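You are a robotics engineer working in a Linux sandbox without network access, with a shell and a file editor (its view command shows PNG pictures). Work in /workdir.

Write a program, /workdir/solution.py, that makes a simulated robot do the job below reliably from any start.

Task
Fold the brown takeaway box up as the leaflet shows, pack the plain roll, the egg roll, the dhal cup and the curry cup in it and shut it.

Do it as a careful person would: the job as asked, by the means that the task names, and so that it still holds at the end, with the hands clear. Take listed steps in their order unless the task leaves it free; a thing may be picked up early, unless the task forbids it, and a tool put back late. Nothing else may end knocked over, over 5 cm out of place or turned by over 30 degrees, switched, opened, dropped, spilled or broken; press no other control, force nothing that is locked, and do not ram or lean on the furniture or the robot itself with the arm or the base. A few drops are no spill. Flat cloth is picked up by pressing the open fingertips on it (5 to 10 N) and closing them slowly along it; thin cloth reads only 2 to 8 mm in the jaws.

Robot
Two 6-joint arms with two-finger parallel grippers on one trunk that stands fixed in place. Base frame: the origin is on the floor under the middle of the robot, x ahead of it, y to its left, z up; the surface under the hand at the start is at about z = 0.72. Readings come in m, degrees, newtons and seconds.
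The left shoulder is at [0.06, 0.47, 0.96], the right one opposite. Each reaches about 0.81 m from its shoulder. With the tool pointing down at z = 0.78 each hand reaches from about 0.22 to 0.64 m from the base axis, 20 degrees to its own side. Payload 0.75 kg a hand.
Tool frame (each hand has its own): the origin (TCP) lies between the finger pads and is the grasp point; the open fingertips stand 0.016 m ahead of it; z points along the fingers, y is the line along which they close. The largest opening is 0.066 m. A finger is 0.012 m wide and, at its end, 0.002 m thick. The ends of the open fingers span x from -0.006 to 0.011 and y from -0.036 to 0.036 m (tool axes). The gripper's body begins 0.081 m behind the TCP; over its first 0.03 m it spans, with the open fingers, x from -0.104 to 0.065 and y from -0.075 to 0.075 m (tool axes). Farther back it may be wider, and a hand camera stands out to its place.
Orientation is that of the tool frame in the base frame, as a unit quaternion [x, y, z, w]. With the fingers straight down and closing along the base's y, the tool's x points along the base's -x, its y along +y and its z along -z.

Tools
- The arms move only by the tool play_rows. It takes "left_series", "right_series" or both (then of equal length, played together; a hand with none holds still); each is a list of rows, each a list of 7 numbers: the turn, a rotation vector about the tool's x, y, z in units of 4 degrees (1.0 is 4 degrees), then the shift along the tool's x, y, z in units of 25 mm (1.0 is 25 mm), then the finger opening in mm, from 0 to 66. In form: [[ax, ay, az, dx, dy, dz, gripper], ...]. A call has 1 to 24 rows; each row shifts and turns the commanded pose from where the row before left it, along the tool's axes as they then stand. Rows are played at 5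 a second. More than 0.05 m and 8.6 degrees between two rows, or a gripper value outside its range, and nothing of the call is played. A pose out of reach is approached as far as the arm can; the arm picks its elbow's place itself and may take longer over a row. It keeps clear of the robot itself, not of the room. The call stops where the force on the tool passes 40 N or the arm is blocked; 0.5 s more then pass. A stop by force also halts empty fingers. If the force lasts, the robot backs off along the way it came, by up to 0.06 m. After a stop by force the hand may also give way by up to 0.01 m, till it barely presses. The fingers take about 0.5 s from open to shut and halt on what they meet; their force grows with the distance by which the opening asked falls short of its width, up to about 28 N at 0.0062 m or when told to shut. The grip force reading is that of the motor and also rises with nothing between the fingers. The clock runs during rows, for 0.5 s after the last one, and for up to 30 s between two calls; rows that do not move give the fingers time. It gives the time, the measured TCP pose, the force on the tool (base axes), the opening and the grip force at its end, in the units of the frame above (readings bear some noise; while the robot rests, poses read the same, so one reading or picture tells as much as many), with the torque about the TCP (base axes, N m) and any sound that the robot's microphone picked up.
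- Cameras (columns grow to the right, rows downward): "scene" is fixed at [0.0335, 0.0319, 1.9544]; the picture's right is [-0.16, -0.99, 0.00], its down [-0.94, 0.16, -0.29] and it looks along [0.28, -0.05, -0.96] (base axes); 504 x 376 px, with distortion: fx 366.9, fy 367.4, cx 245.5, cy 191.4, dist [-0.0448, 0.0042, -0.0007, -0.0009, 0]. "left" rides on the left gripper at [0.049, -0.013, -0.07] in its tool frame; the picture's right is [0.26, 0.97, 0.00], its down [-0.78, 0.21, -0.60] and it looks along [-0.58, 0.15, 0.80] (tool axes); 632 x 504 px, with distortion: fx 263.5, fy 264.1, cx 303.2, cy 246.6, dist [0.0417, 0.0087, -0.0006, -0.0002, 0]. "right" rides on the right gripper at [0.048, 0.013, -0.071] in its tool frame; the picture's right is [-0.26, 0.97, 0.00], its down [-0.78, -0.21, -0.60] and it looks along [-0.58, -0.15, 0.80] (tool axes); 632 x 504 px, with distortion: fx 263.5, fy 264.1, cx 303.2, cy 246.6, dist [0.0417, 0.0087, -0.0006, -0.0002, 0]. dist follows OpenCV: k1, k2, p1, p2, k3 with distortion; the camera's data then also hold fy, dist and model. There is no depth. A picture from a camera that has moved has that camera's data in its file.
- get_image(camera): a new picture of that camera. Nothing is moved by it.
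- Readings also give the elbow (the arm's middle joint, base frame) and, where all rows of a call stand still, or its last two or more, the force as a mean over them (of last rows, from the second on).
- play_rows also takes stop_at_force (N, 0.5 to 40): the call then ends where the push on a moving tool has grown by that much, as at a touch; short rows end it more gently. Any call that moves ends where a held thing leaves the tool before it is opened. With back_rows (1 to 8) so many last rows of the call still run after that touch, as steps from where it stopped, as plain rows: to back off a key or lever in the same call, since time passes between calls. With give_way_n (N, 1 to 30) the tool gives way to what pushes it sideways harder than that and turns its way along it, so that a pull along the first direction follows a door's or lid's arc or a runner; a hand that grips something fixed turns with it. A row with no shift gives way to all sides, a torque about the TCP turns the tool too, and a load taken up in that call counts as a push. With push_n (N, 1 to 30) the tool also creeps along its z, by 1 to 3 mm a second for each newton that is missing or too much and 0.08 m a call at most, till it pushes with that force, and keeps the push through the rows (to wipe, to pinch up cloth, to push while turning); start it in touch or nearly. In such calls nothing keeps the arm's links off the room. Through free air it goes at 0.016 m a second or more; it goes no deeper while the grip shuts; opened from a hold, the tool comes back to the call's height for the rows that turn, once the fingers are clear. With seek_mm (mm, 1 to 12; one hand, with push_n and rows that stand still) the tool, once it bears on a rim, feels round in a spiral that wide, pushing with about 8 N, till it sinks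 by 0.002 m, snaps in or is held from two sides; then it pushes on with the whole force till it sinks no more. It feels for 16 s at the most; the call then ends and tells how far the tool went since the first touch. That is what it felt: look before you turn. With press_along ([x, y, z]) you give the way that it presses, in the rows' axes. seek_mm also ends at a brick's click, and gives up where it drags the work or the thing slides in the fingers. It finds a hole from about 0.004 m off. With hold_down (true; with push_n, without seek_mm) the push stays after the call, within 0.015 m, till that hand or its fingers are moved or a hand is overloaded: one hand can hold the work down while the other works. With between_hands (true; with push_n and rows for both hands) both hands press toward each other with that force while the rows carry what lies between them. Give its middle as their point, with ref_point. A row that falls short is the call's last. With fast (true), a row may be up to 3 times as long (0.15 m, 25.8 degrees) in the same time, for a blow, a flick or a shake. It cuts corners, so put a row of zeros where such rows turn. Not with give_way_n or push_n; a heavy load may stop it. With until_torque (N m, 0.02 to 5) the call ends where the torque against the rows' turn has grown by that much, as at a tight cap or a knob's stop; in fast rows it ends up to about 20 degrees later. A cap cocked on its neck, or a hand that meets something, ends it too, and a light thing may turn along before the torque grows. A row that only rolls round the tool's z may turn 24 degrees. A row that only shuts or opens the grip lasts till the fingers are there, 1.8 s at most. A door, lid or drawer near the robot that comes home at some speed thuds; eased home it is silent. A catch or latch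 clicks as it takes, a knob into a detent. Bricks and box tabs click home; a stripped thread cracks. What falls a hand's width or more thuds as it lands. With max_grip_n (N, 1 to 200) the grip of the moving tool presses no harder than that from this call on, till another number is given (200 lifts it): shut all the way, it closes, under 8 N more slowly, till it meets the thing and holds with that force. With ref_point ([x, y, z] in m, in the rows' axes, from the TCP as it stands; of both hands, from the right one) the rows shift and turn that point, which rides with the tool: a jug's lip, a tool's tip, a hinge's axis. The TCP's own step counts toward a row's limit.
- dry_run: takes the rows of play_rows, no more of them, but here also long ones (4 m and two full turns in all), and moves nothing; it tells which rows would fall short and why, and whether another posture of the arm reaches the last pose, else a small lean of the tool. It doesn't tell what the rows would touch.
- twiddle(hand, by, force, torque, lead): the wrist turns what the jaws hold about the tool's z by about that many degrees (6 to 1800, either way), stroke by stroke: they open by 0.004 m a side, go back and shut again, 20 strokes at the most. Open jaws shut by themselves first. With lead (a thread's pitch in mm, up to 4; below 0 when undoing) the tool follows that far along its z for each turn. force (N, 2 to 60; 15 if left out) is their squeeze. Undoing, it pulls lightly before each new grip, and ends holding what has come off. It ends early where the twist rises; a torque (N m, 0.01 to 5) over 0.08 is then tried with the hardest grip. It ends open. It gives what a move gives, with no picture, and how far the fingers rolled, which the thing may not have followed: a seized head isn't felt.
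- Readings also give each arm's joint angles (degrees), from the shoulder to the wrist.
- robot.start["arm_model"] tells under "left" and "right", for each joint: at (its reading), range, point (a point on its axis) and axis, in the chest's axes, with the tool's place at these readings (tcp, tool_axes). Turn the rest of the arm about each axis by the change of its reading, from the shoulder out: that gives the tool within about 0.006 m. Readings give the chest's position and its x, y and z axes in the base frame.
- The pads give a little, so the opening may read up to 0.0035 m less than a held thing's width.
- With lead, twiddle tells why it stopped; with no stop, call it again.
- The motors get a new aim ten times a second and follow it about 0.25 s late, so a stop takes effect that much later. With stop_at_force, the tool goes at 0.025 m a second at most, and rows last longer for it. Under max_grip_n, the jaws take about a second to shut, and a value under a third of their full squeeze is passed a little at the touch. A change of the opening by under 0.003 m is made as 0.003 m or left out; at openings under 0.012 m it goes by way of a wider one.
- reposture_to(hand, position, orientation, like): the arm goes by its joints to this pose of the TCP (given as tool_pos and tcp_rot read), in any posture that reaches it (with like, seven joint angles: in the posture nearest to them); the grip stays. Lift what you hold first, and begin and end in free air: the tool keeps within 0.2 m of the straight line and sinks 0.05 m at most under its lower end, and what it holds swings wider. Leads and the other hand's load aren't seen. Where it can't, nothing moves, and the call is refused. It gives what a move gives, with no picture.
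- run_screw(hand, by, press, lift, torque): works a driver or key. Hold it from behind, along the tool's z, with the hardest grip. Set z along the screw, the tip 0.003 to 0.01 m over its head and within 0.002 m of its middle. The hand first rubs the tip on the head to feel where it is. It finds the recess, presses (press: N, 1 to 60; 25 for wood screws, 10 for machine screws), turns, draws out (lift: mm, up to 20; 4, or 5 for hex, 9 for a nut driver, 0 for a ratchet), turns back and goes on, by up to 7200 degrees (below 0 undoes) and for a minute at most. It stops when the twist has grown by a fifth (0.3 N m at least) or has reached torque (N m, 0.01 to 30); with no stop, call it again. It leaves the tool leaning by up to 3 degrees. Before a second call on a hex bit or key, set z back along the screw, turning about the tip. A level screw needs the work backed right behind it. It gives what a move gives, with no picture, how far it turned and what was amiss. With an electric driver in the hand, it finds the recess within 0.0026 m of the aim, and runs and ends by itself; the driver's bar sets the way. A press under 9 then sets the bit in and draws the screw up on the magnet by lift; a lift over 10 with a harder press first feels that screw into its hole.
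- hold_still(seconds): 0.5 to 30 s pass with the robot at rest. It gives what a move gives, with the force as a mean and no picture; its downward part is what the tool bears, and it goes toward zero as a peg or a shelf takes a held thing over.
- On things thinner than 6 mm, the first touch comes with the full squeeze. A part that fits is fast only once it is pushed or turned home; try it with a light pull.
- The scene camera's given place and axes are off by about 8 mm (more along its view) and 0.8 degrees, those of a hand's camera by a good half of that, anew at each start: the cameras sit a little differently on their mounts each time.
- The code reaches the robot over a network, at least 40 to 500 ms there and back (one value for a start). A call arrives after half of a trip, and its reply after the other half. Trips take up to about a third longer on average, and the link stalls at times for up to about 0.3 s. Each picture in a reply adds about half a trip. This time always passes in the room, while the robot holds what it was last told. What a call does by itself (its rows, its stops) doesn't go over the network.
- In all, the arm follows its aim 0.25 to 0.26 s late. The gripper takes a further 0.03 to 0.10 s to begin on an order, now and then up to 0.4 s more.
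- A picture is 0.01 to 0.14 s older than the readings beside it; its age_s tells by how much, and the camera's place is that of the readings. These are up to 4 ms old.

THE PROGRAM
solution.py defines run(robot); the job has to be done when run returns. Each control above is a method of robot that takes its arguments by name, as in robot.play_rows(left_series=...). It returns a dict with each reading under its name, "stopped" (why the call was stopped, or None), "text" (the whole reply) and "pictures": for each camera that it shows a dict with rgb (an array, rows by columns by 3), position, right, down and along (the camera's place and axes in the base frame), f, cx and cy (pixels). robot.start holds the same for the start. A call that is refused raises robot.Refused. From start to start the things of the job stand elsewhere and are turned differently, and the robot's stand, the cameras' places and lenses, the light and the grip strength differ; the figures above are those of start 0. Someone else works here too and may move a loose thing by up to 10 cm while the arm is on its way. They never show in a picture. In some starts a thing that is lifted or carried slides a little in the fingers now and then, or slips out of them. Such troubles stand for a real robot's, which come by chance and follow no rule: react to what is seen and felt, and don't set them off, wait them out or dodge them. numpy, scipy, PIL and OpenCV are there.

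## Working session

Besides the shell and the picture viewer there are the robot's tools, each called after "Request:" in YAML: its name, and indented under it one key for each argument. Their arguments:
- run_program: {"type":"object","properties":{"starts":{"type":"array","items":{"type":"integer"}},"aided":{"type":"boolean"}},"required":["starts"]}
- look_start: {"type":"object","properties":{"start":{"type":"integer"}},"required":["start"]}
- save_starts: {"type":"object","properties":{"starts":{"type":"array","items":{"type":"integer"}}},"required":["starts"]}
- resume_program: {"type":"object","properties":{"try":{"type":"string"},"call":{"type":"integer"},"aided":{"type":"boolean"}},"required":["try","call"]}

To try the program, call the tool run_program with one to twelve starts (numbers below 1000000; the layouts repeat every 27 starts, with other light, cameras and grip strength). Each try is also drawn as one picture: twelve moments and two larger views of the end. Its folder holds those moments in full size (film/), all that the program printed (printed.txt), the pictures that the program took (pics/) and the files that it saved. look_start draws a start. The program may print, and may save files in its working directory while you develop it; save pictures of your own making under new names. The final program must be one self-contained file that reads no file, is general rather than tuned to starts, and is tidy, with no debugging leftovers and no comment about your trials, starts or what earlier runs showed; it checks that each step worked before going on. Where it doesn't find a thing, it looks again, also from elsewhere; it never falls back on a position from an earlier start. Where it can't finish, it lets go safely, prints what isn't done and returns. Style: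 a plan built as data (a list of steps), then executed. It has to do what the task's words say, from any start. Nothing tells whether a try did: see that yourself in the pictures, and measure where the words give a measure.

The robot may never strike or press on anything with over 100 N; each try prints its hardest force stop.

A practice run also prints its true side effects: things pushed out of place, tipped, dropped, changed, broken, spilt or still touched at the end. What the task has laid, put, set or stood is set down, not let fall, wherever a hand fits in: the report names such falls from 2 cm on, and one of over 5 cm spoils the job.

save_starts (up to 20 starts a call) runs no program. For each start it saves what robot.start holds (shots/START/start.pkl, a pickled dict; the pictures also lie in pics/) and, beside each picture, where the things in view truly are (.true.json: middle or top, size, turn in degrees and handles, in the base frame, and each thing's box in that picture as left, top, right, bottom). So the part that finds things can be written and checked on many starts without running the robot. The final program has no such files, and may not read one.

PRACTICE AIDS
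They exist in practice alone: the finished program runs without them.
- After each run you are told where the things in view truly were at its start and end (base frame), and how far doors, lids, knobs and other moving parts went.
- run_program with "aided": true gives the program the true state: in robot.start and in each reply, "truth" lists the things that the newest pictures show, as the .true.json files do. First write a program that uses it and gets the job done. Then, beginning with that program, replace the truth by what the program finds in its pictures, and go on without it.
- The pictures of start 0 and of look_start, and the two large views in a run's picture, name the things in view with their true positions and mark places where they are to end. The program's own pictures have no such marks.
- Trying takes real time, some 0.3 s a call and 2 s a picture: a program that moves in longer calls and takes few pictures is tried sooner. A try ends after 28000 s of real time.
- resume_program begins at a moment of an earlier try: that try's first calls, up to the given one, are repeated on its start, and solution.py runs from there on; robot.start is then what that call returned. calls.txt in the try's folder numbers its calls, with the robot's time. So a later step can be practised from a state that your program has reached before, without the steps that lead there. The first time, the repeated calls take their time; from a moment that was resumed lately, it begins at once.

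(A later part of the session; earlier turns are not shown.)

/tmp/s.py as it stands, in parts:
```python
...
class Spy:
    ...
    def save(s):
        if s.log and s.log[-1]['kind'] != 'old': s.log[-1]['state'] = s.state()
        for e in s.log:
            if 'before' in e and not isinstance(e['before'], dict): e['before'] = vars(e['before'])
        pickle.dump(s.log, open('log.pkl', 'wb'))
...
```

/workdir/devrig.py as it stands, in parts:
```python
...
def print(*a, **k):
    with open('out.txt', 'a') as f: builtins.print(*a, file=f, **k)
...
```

View /workdir/v/end97.png

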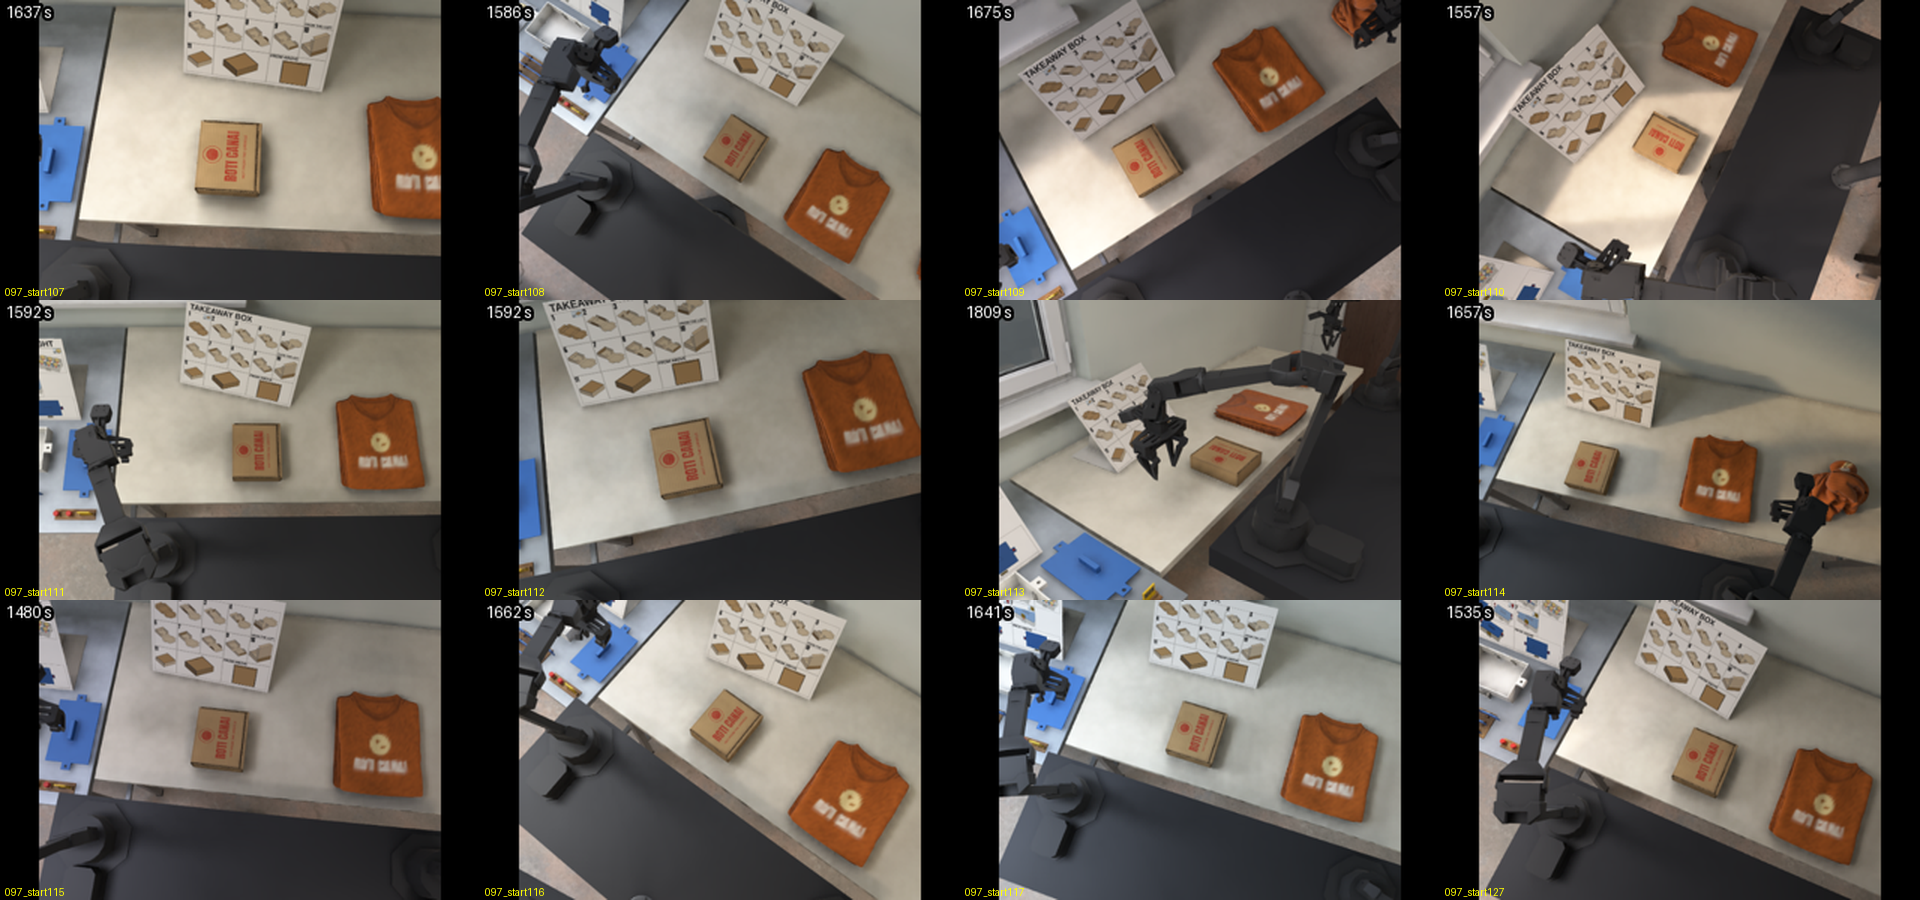

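View /workdir/runs/097_start114/film.png

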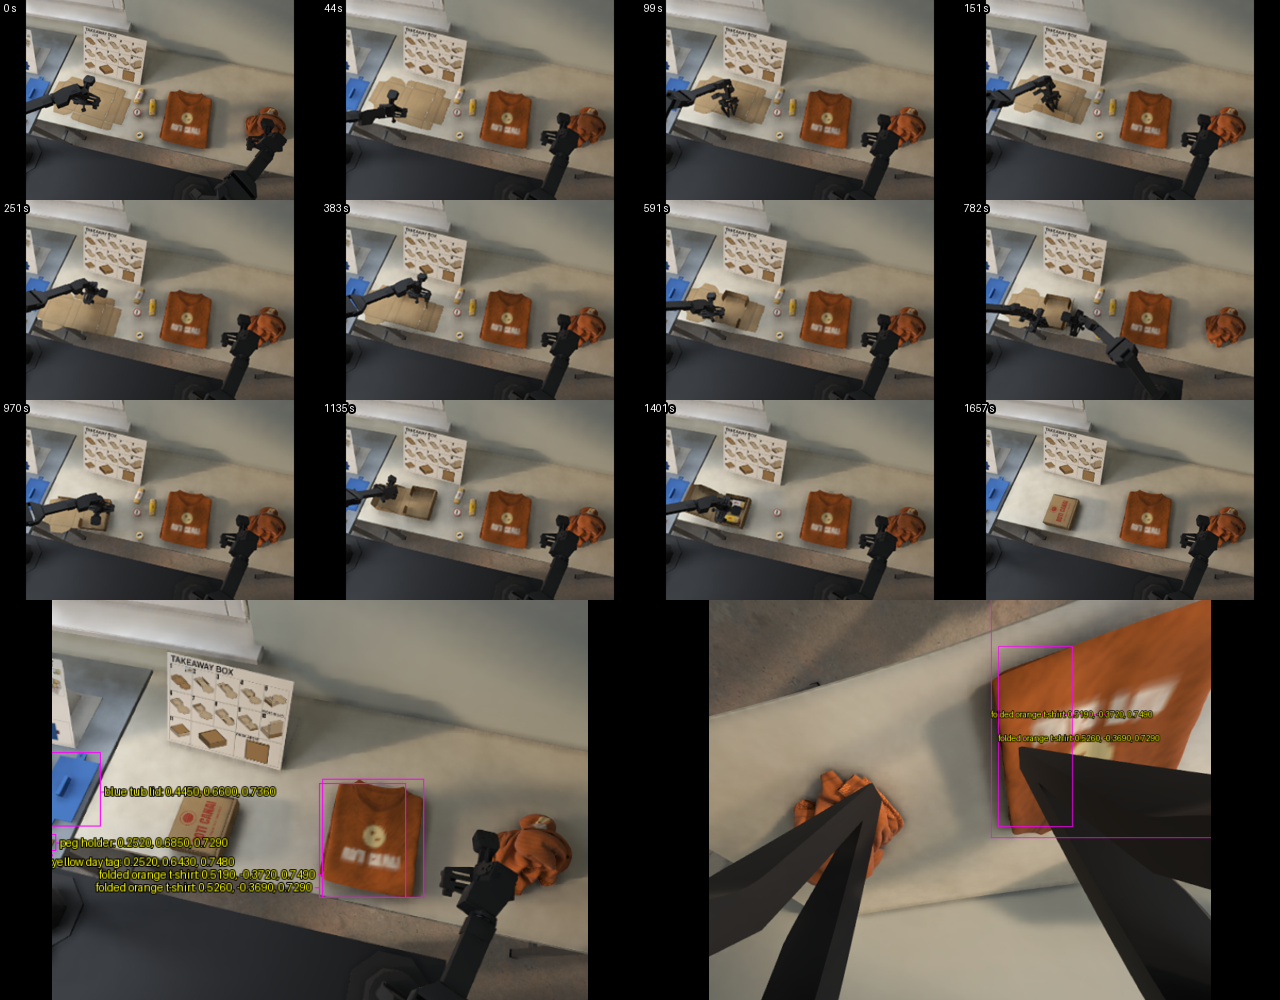

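```bash
cd /workdir && ls runs/097_start114/pics | tail -40 | tr '\n' ' '; cat mp.py; python3 - <<'EOF'
from PIL import Image, ImageDraw
import glob
ds=sorted(glob.glob('runs/097_start*'))
W,H=474,378
out=Image.new('RGB',(W*4,H*3))
for i,d in enumerate(ds):
    fs=sorted([f for f in glob.glob(d+'/pics/*right*') if not f.endswith('json')])
    a=Image.open(fs[-1]).convert('RGB').resize((W,H),Image.LANCZOS)
    ImageDraw.Draw(a).text((5,H-14),fs[-1],fill=(255,255,0))
    out.paste(a,((i%4)*W,(i//4)*H))
out.save('v/lid97.png')
EOF
```

```text
649_left.json 649_left.png 655_left.json 655_left.png 659_right.json 659_right.png 668_right.json 668_right.png 673_left.json 673_left.png 679_left.json 679_left.png 684_left.json 684_left.png 688_right.json 688_right.png 697_right.json 697_right.png 702_left.json 702_left.png 708_left.json 708_left.png 713_left.json 713_left.png 716_left.json 716_left.png 721_left.json 721_left.png 725_left.json 725_left.png 727_left.json 727_left.png 730_right.json 730_right.png 743_right.json 743_right.png 758_right.json 758_right.png 759_right.json 759_right.png """mp.py RUN/START cols scale n... : montage of a clean run's own pictures (by file number; a-b = range)"""
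import sys,glob,cv2,numpy as np,os
r,s=sys.argv[1].split('/'); d=f'/workdir/runs/{int(r):03d}_start{s}/pics'; cols=int(sys.argv[2]); sc=float(sys.argv[3])
fs=sorted(glob.glob(d+'/*.png'),key=lambda f:int(os.path.basename(f).split('_')[0])); num=lambda f:int(os.path.basename(f).split('_')[0]); pick=[]
for a in sys.argv[4:]:
    lo,_,hi=a.partition('-'); pick+=[f for f in fs if int(lo)<=num(f)<=int(hi or lo)]
ims=[]
for f in pick:
    im=cv2.imread(f)
    if 'scene' not in f: im=cv2.rotate(im,cv2.ROTATE_180)
    im=cv2.resize(im,None,fx=sc,fy=sc,interpolation=cv2.INTER_CUBIC if sc>1 else cv2.INTER_AREA); cv2.putText(im,os.path.basename(f)[:-4],(3,14),0,.5,(0,255,255),1); ims.append(im)
h=max(i.shape[0] for i in ims); w=max(i.shape[1] for i in ims); M=np.zeros((-(-len(ims)//cols)*h,cols*w,3),np.uint8)
for k,i in enumerate(ims): M[k//cols*h:k//cols*h+i.shape[0],k%cols*w:k%cols*w+i.shape[1]]=i
cv2.imwrite('/workdir/v/a.png',M)
```

View /workdir/v/lid97.png

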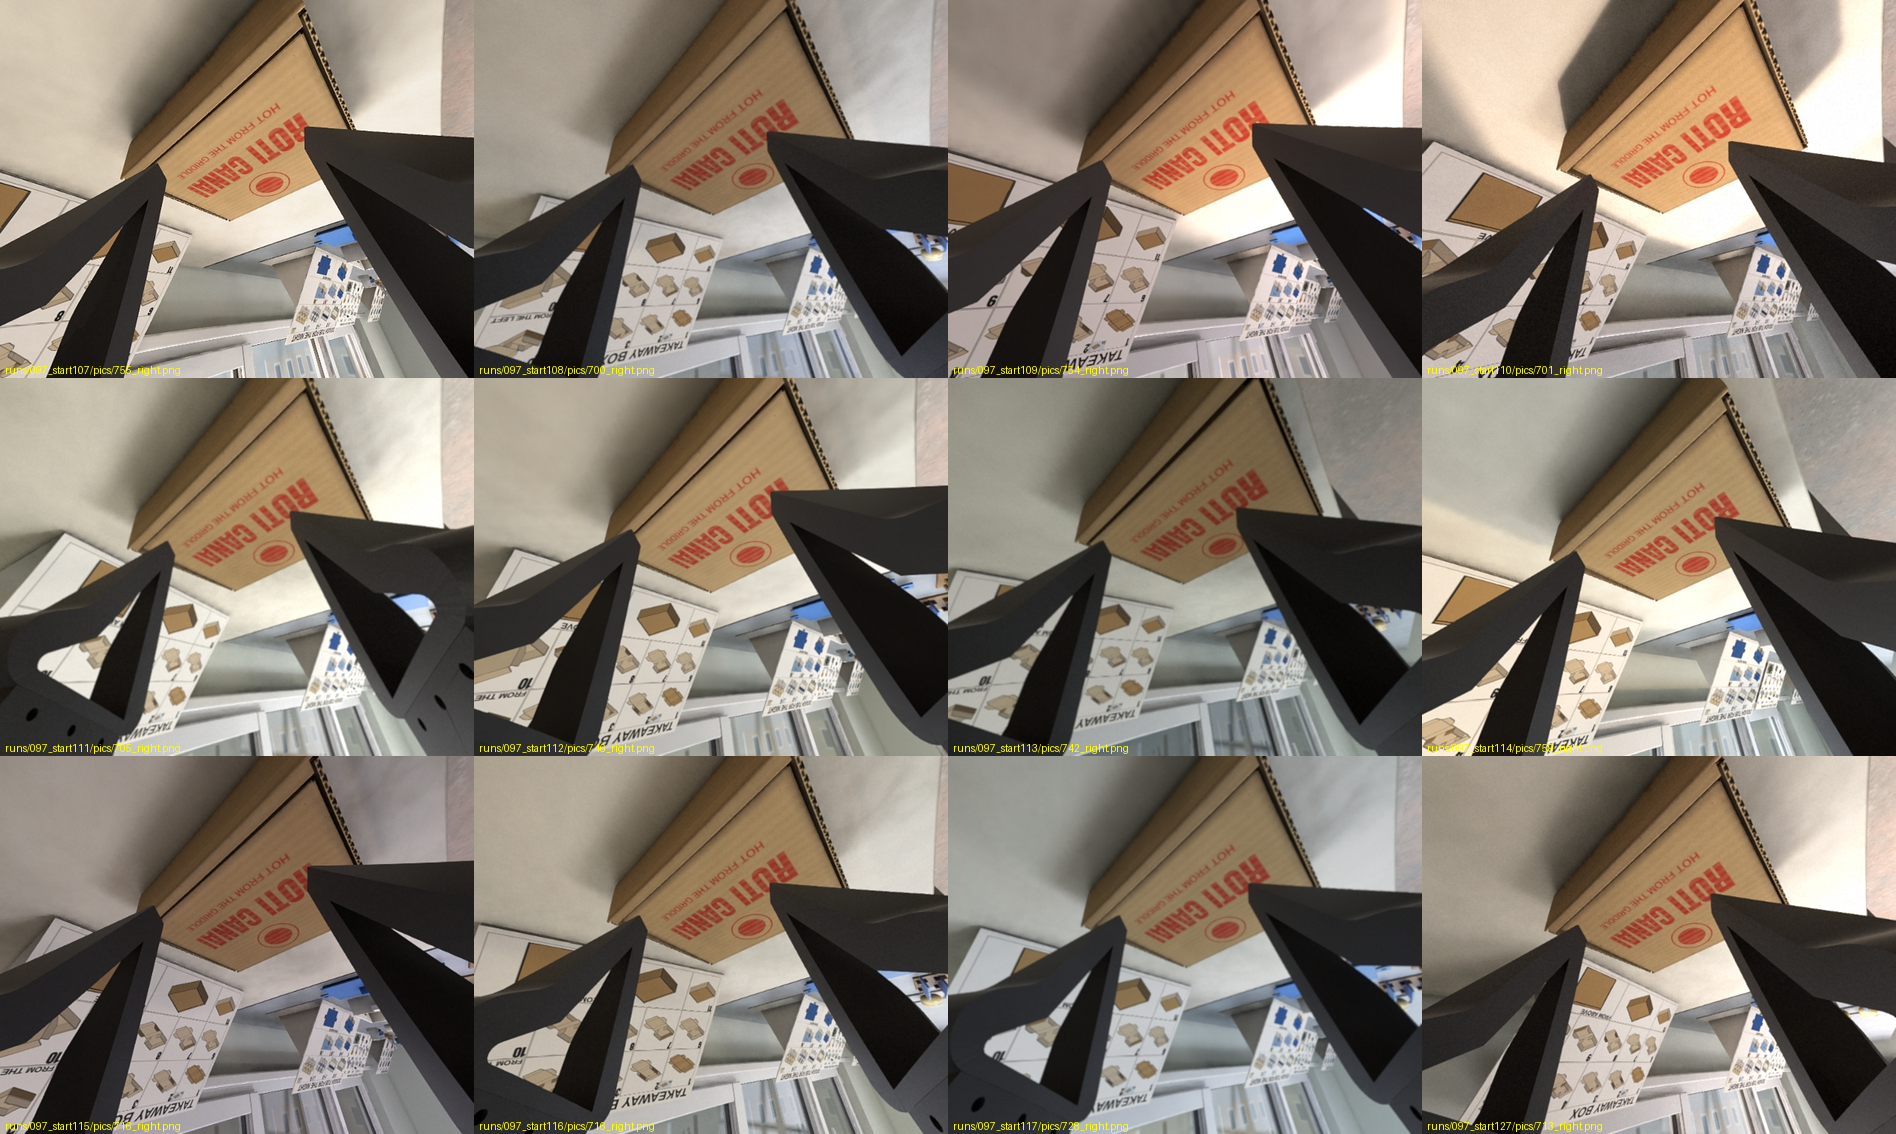

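```bash
cd /workdir && python3 - <<'EOF'
from PIL import Image, ImageDraw
import glob, os
ds=sorted(glob.glob('runs/097_start*'))
W,H=474,378
out=Image.new('RGB',(W*4,H*3))
num=lambda f:int(os.path.basename(f).split('_')[0])
for i,d in enumerate(ds):
    fs=sorted(glob.glob(d+'/pics/*.png'),key=num)
    print(d[-3:],' '.join(os.path.basename(f)[:5] for f in fs[-34:]))
EOF
python3 mp.py 97/114 5 0.55 610-700
```

```text
107 578_l 588_l 591_r 594_l 596_l 598_l 600_l 602_l 605_r 609_r 619_r 624_l 630_l 635_l 640_r 650_r 655_l 661_l 666_l 669_l 677_l 682_l 685_r 694_r 699_l 706_l 711_l 715_l 720_l 723_l 726_r 739_r 754_r 755_r
108 514_l 516_l 524_l 533_l 541_l 544_l 549_l 553_l 562_l 565_r 568_l 570_l 580_l 583_l 589_l 594_l 600_r 609_r 615_l 621_l 626_l 629_l 636_l 641_l 644_l 651_l 656_l 659_l 665_l 668_l 671_r 684_r 699_r 700_r
109 583_l 588_l 591_l 601_l 604_r 607_l 609_l 611_l 613_l 615_l 618_r 623_r 632_r 637_l 643_l 648_l 654_r 663_r 668_l 674_l 679_l 682_l 690_l 695_l 698_l 705_l 710_l 713_l 718_l 722_l 725_r 738_r 753_r 754_r
110 515_l 517_l 525_l 534_l 542_l 545_l 550_l 554_l 563_l 566_r 570_l 580_l 583_l 589_l 594_l 599_r 609_r 614_l 620_l 625_l 628_l 635_l 640_l 643_l 650_l 655_l 658_l 663_l 667_l 669_l 672_r 685_r 700_r 701_r
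111 514_l 523_l 531_l 533_l 541_l 550_l 558_l 561_l 566_l 570_l 579_l 582_r 585_l 587_l 594_l 599_l 604_r 613_r 618_l 625_l 630_l 633_l 640_l 645_l 648_l 656_l 661_l 664_l 669_l 672_l 675_r 689_r 704_r 705_r
112 567_l 570_l 572_l 582_l 585_r 588_r 597_r 602_l 609_l 614_l 619_r 628_r 633_l 636_l 638_l 644_l 649_l 652_l 659_s 662_l 668_l 673_l 676_r 685_r 690_l 698_l 703_l 706_l 711_l 714_l 717_r 730_r 745_r 746_r
113 575_l 579_l 584_l 587_l 596_l 599_r 604_l 610_l 615_l 619_r 622_l 624_l 626_l 628_l 638_l 640_l 646_l 651_l 653_l 659_l 664_l 668_r 678_r 683_l 689_l 694_l 698_l 703_l 707_l 709_l 712_r 725_r 741_r 742_r
114 570_l 576_l 579_l 581_l 590_l 594_r 598_r 607_r 612_l 618_l 624_l 629_r 638_r 643_l 649_l 655_l 659_r 668_r 673_l 679_l 684_l 688_r 697_r 702_l 708_l 713_l 716_l 721_l 725_l 727_l 730_r 743_r 758_r 759_r
115 528_l 530_l 538_l 547_l 555_l 558_l 563_l 566_l 576_l 579_r 582_r 591_r 597_l 603_l 608_l 613_r 622_r 628_l 634_l 639_l 642_l 648_l 653_l 657_l 664_l 669_l 672_l 677_l 680_l 682_l 686_r 699_r 715_r 716_r
116 524_l 526_l 535_l 543_l 551_l 554_l 560_l 563_l 572_l 575_r 579_l 583_r 592_r 597_l 603_l 609_l 614_r 623_r 628_l 634_l 640_l 643_l 650_l 655_l 658_l 665_l 671_l 674_l 679_l 682_l 685_r 698_r 715_r 716_r
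117 540_l 543_l 551_l 559_l 567_l 571_l 576_l 579_l 588_l 592_r 595_l 598_r 607_r 612_l 619_l 624_l 628_r 637_r 642_l 649_l 654_l 656_l 663_l 668_l 671_l 678_l 683_l 687_l 692_l 695_l 698_r 711_r 727_r 728_r
127 534_l 542_l 544_l 553_l 561_l 569_l 573_l 578_l 581_l 590_l 594_r 597_l 599_l 601_l 607_l 612_l 614_l 623_l 627_l 633_l 638_l 641_l 648_l 653_l 656_l 664_l 669_l 672_l 677_l 680_l 683_r 697_r 712_r 713_r
```

View /workdir/v/a.png

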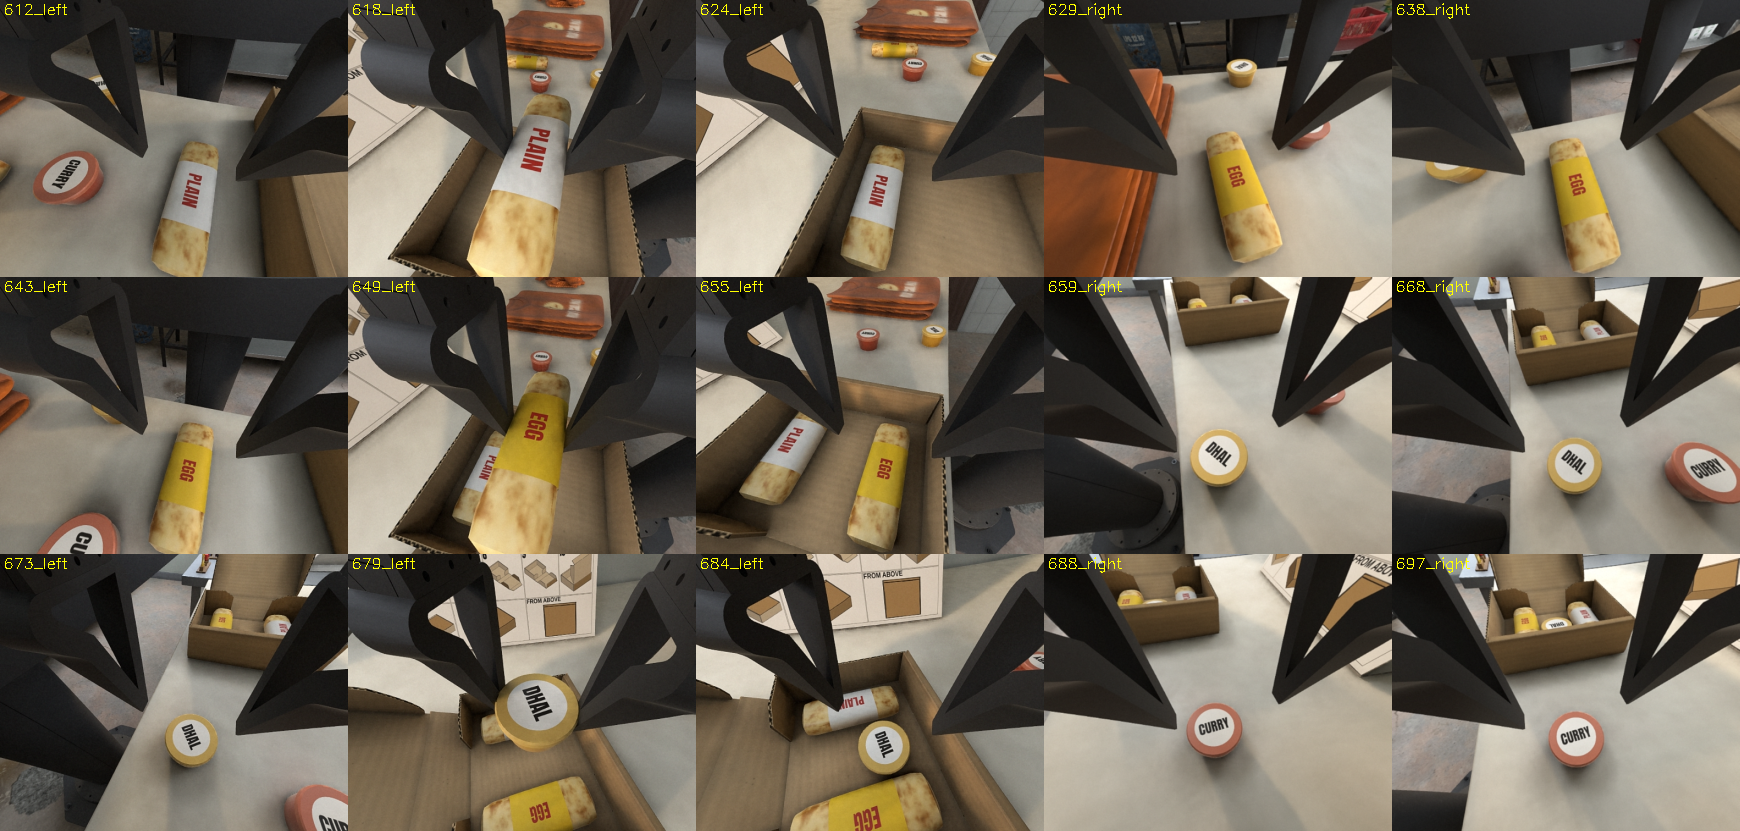

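```bash
cd /workdir && python3 - <<'EOF'
from PIL import Image, ImageDraw
pick={107:711,108:656,109:710,110:655,111:661,112:703,113:694,114:713,115:669,116:671,117:683,127:669}
W,H=474,378
out=Image.new('RGB',(W*4,H*3))
for i,(s,n) in enumerate(pick.items()):
    a=Image.open(f'runs/097_start{s}/pics/{n}_left.png').convert('RGB').rotate(180).resize((W,H),Image.LANCZOS)
    ImageDraw.Draw(a).text((5,H-14),f'{s}/{n}',fill=(255,255,0))
    out.paste(a,((i%4)*W,(i//4)*H))
out.save('v/in97.png')
EOF
grep -v "play_rows$\|get_image$\|hold_still$" runs/097_start*/calls.txt | head -20
```

```text
(no output)
```

View /workdir/v/in97.png

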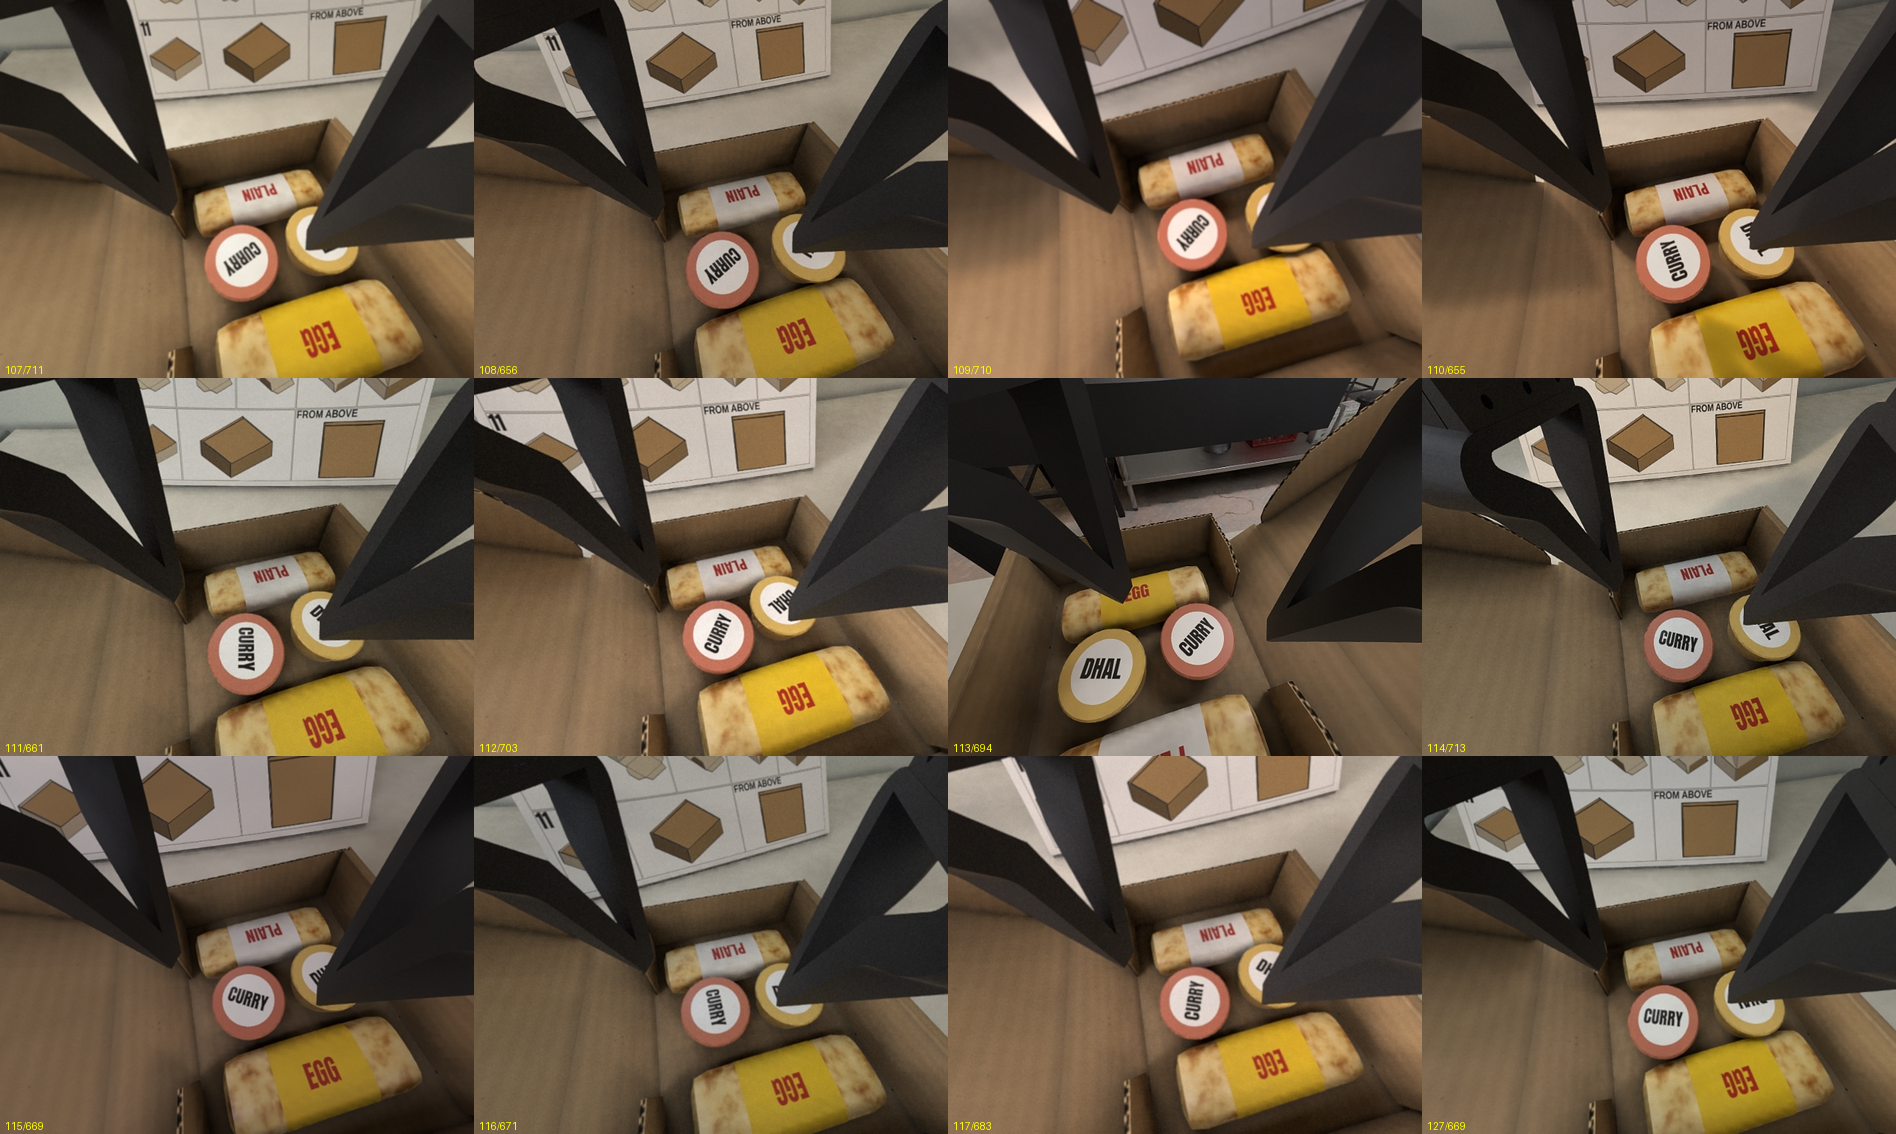

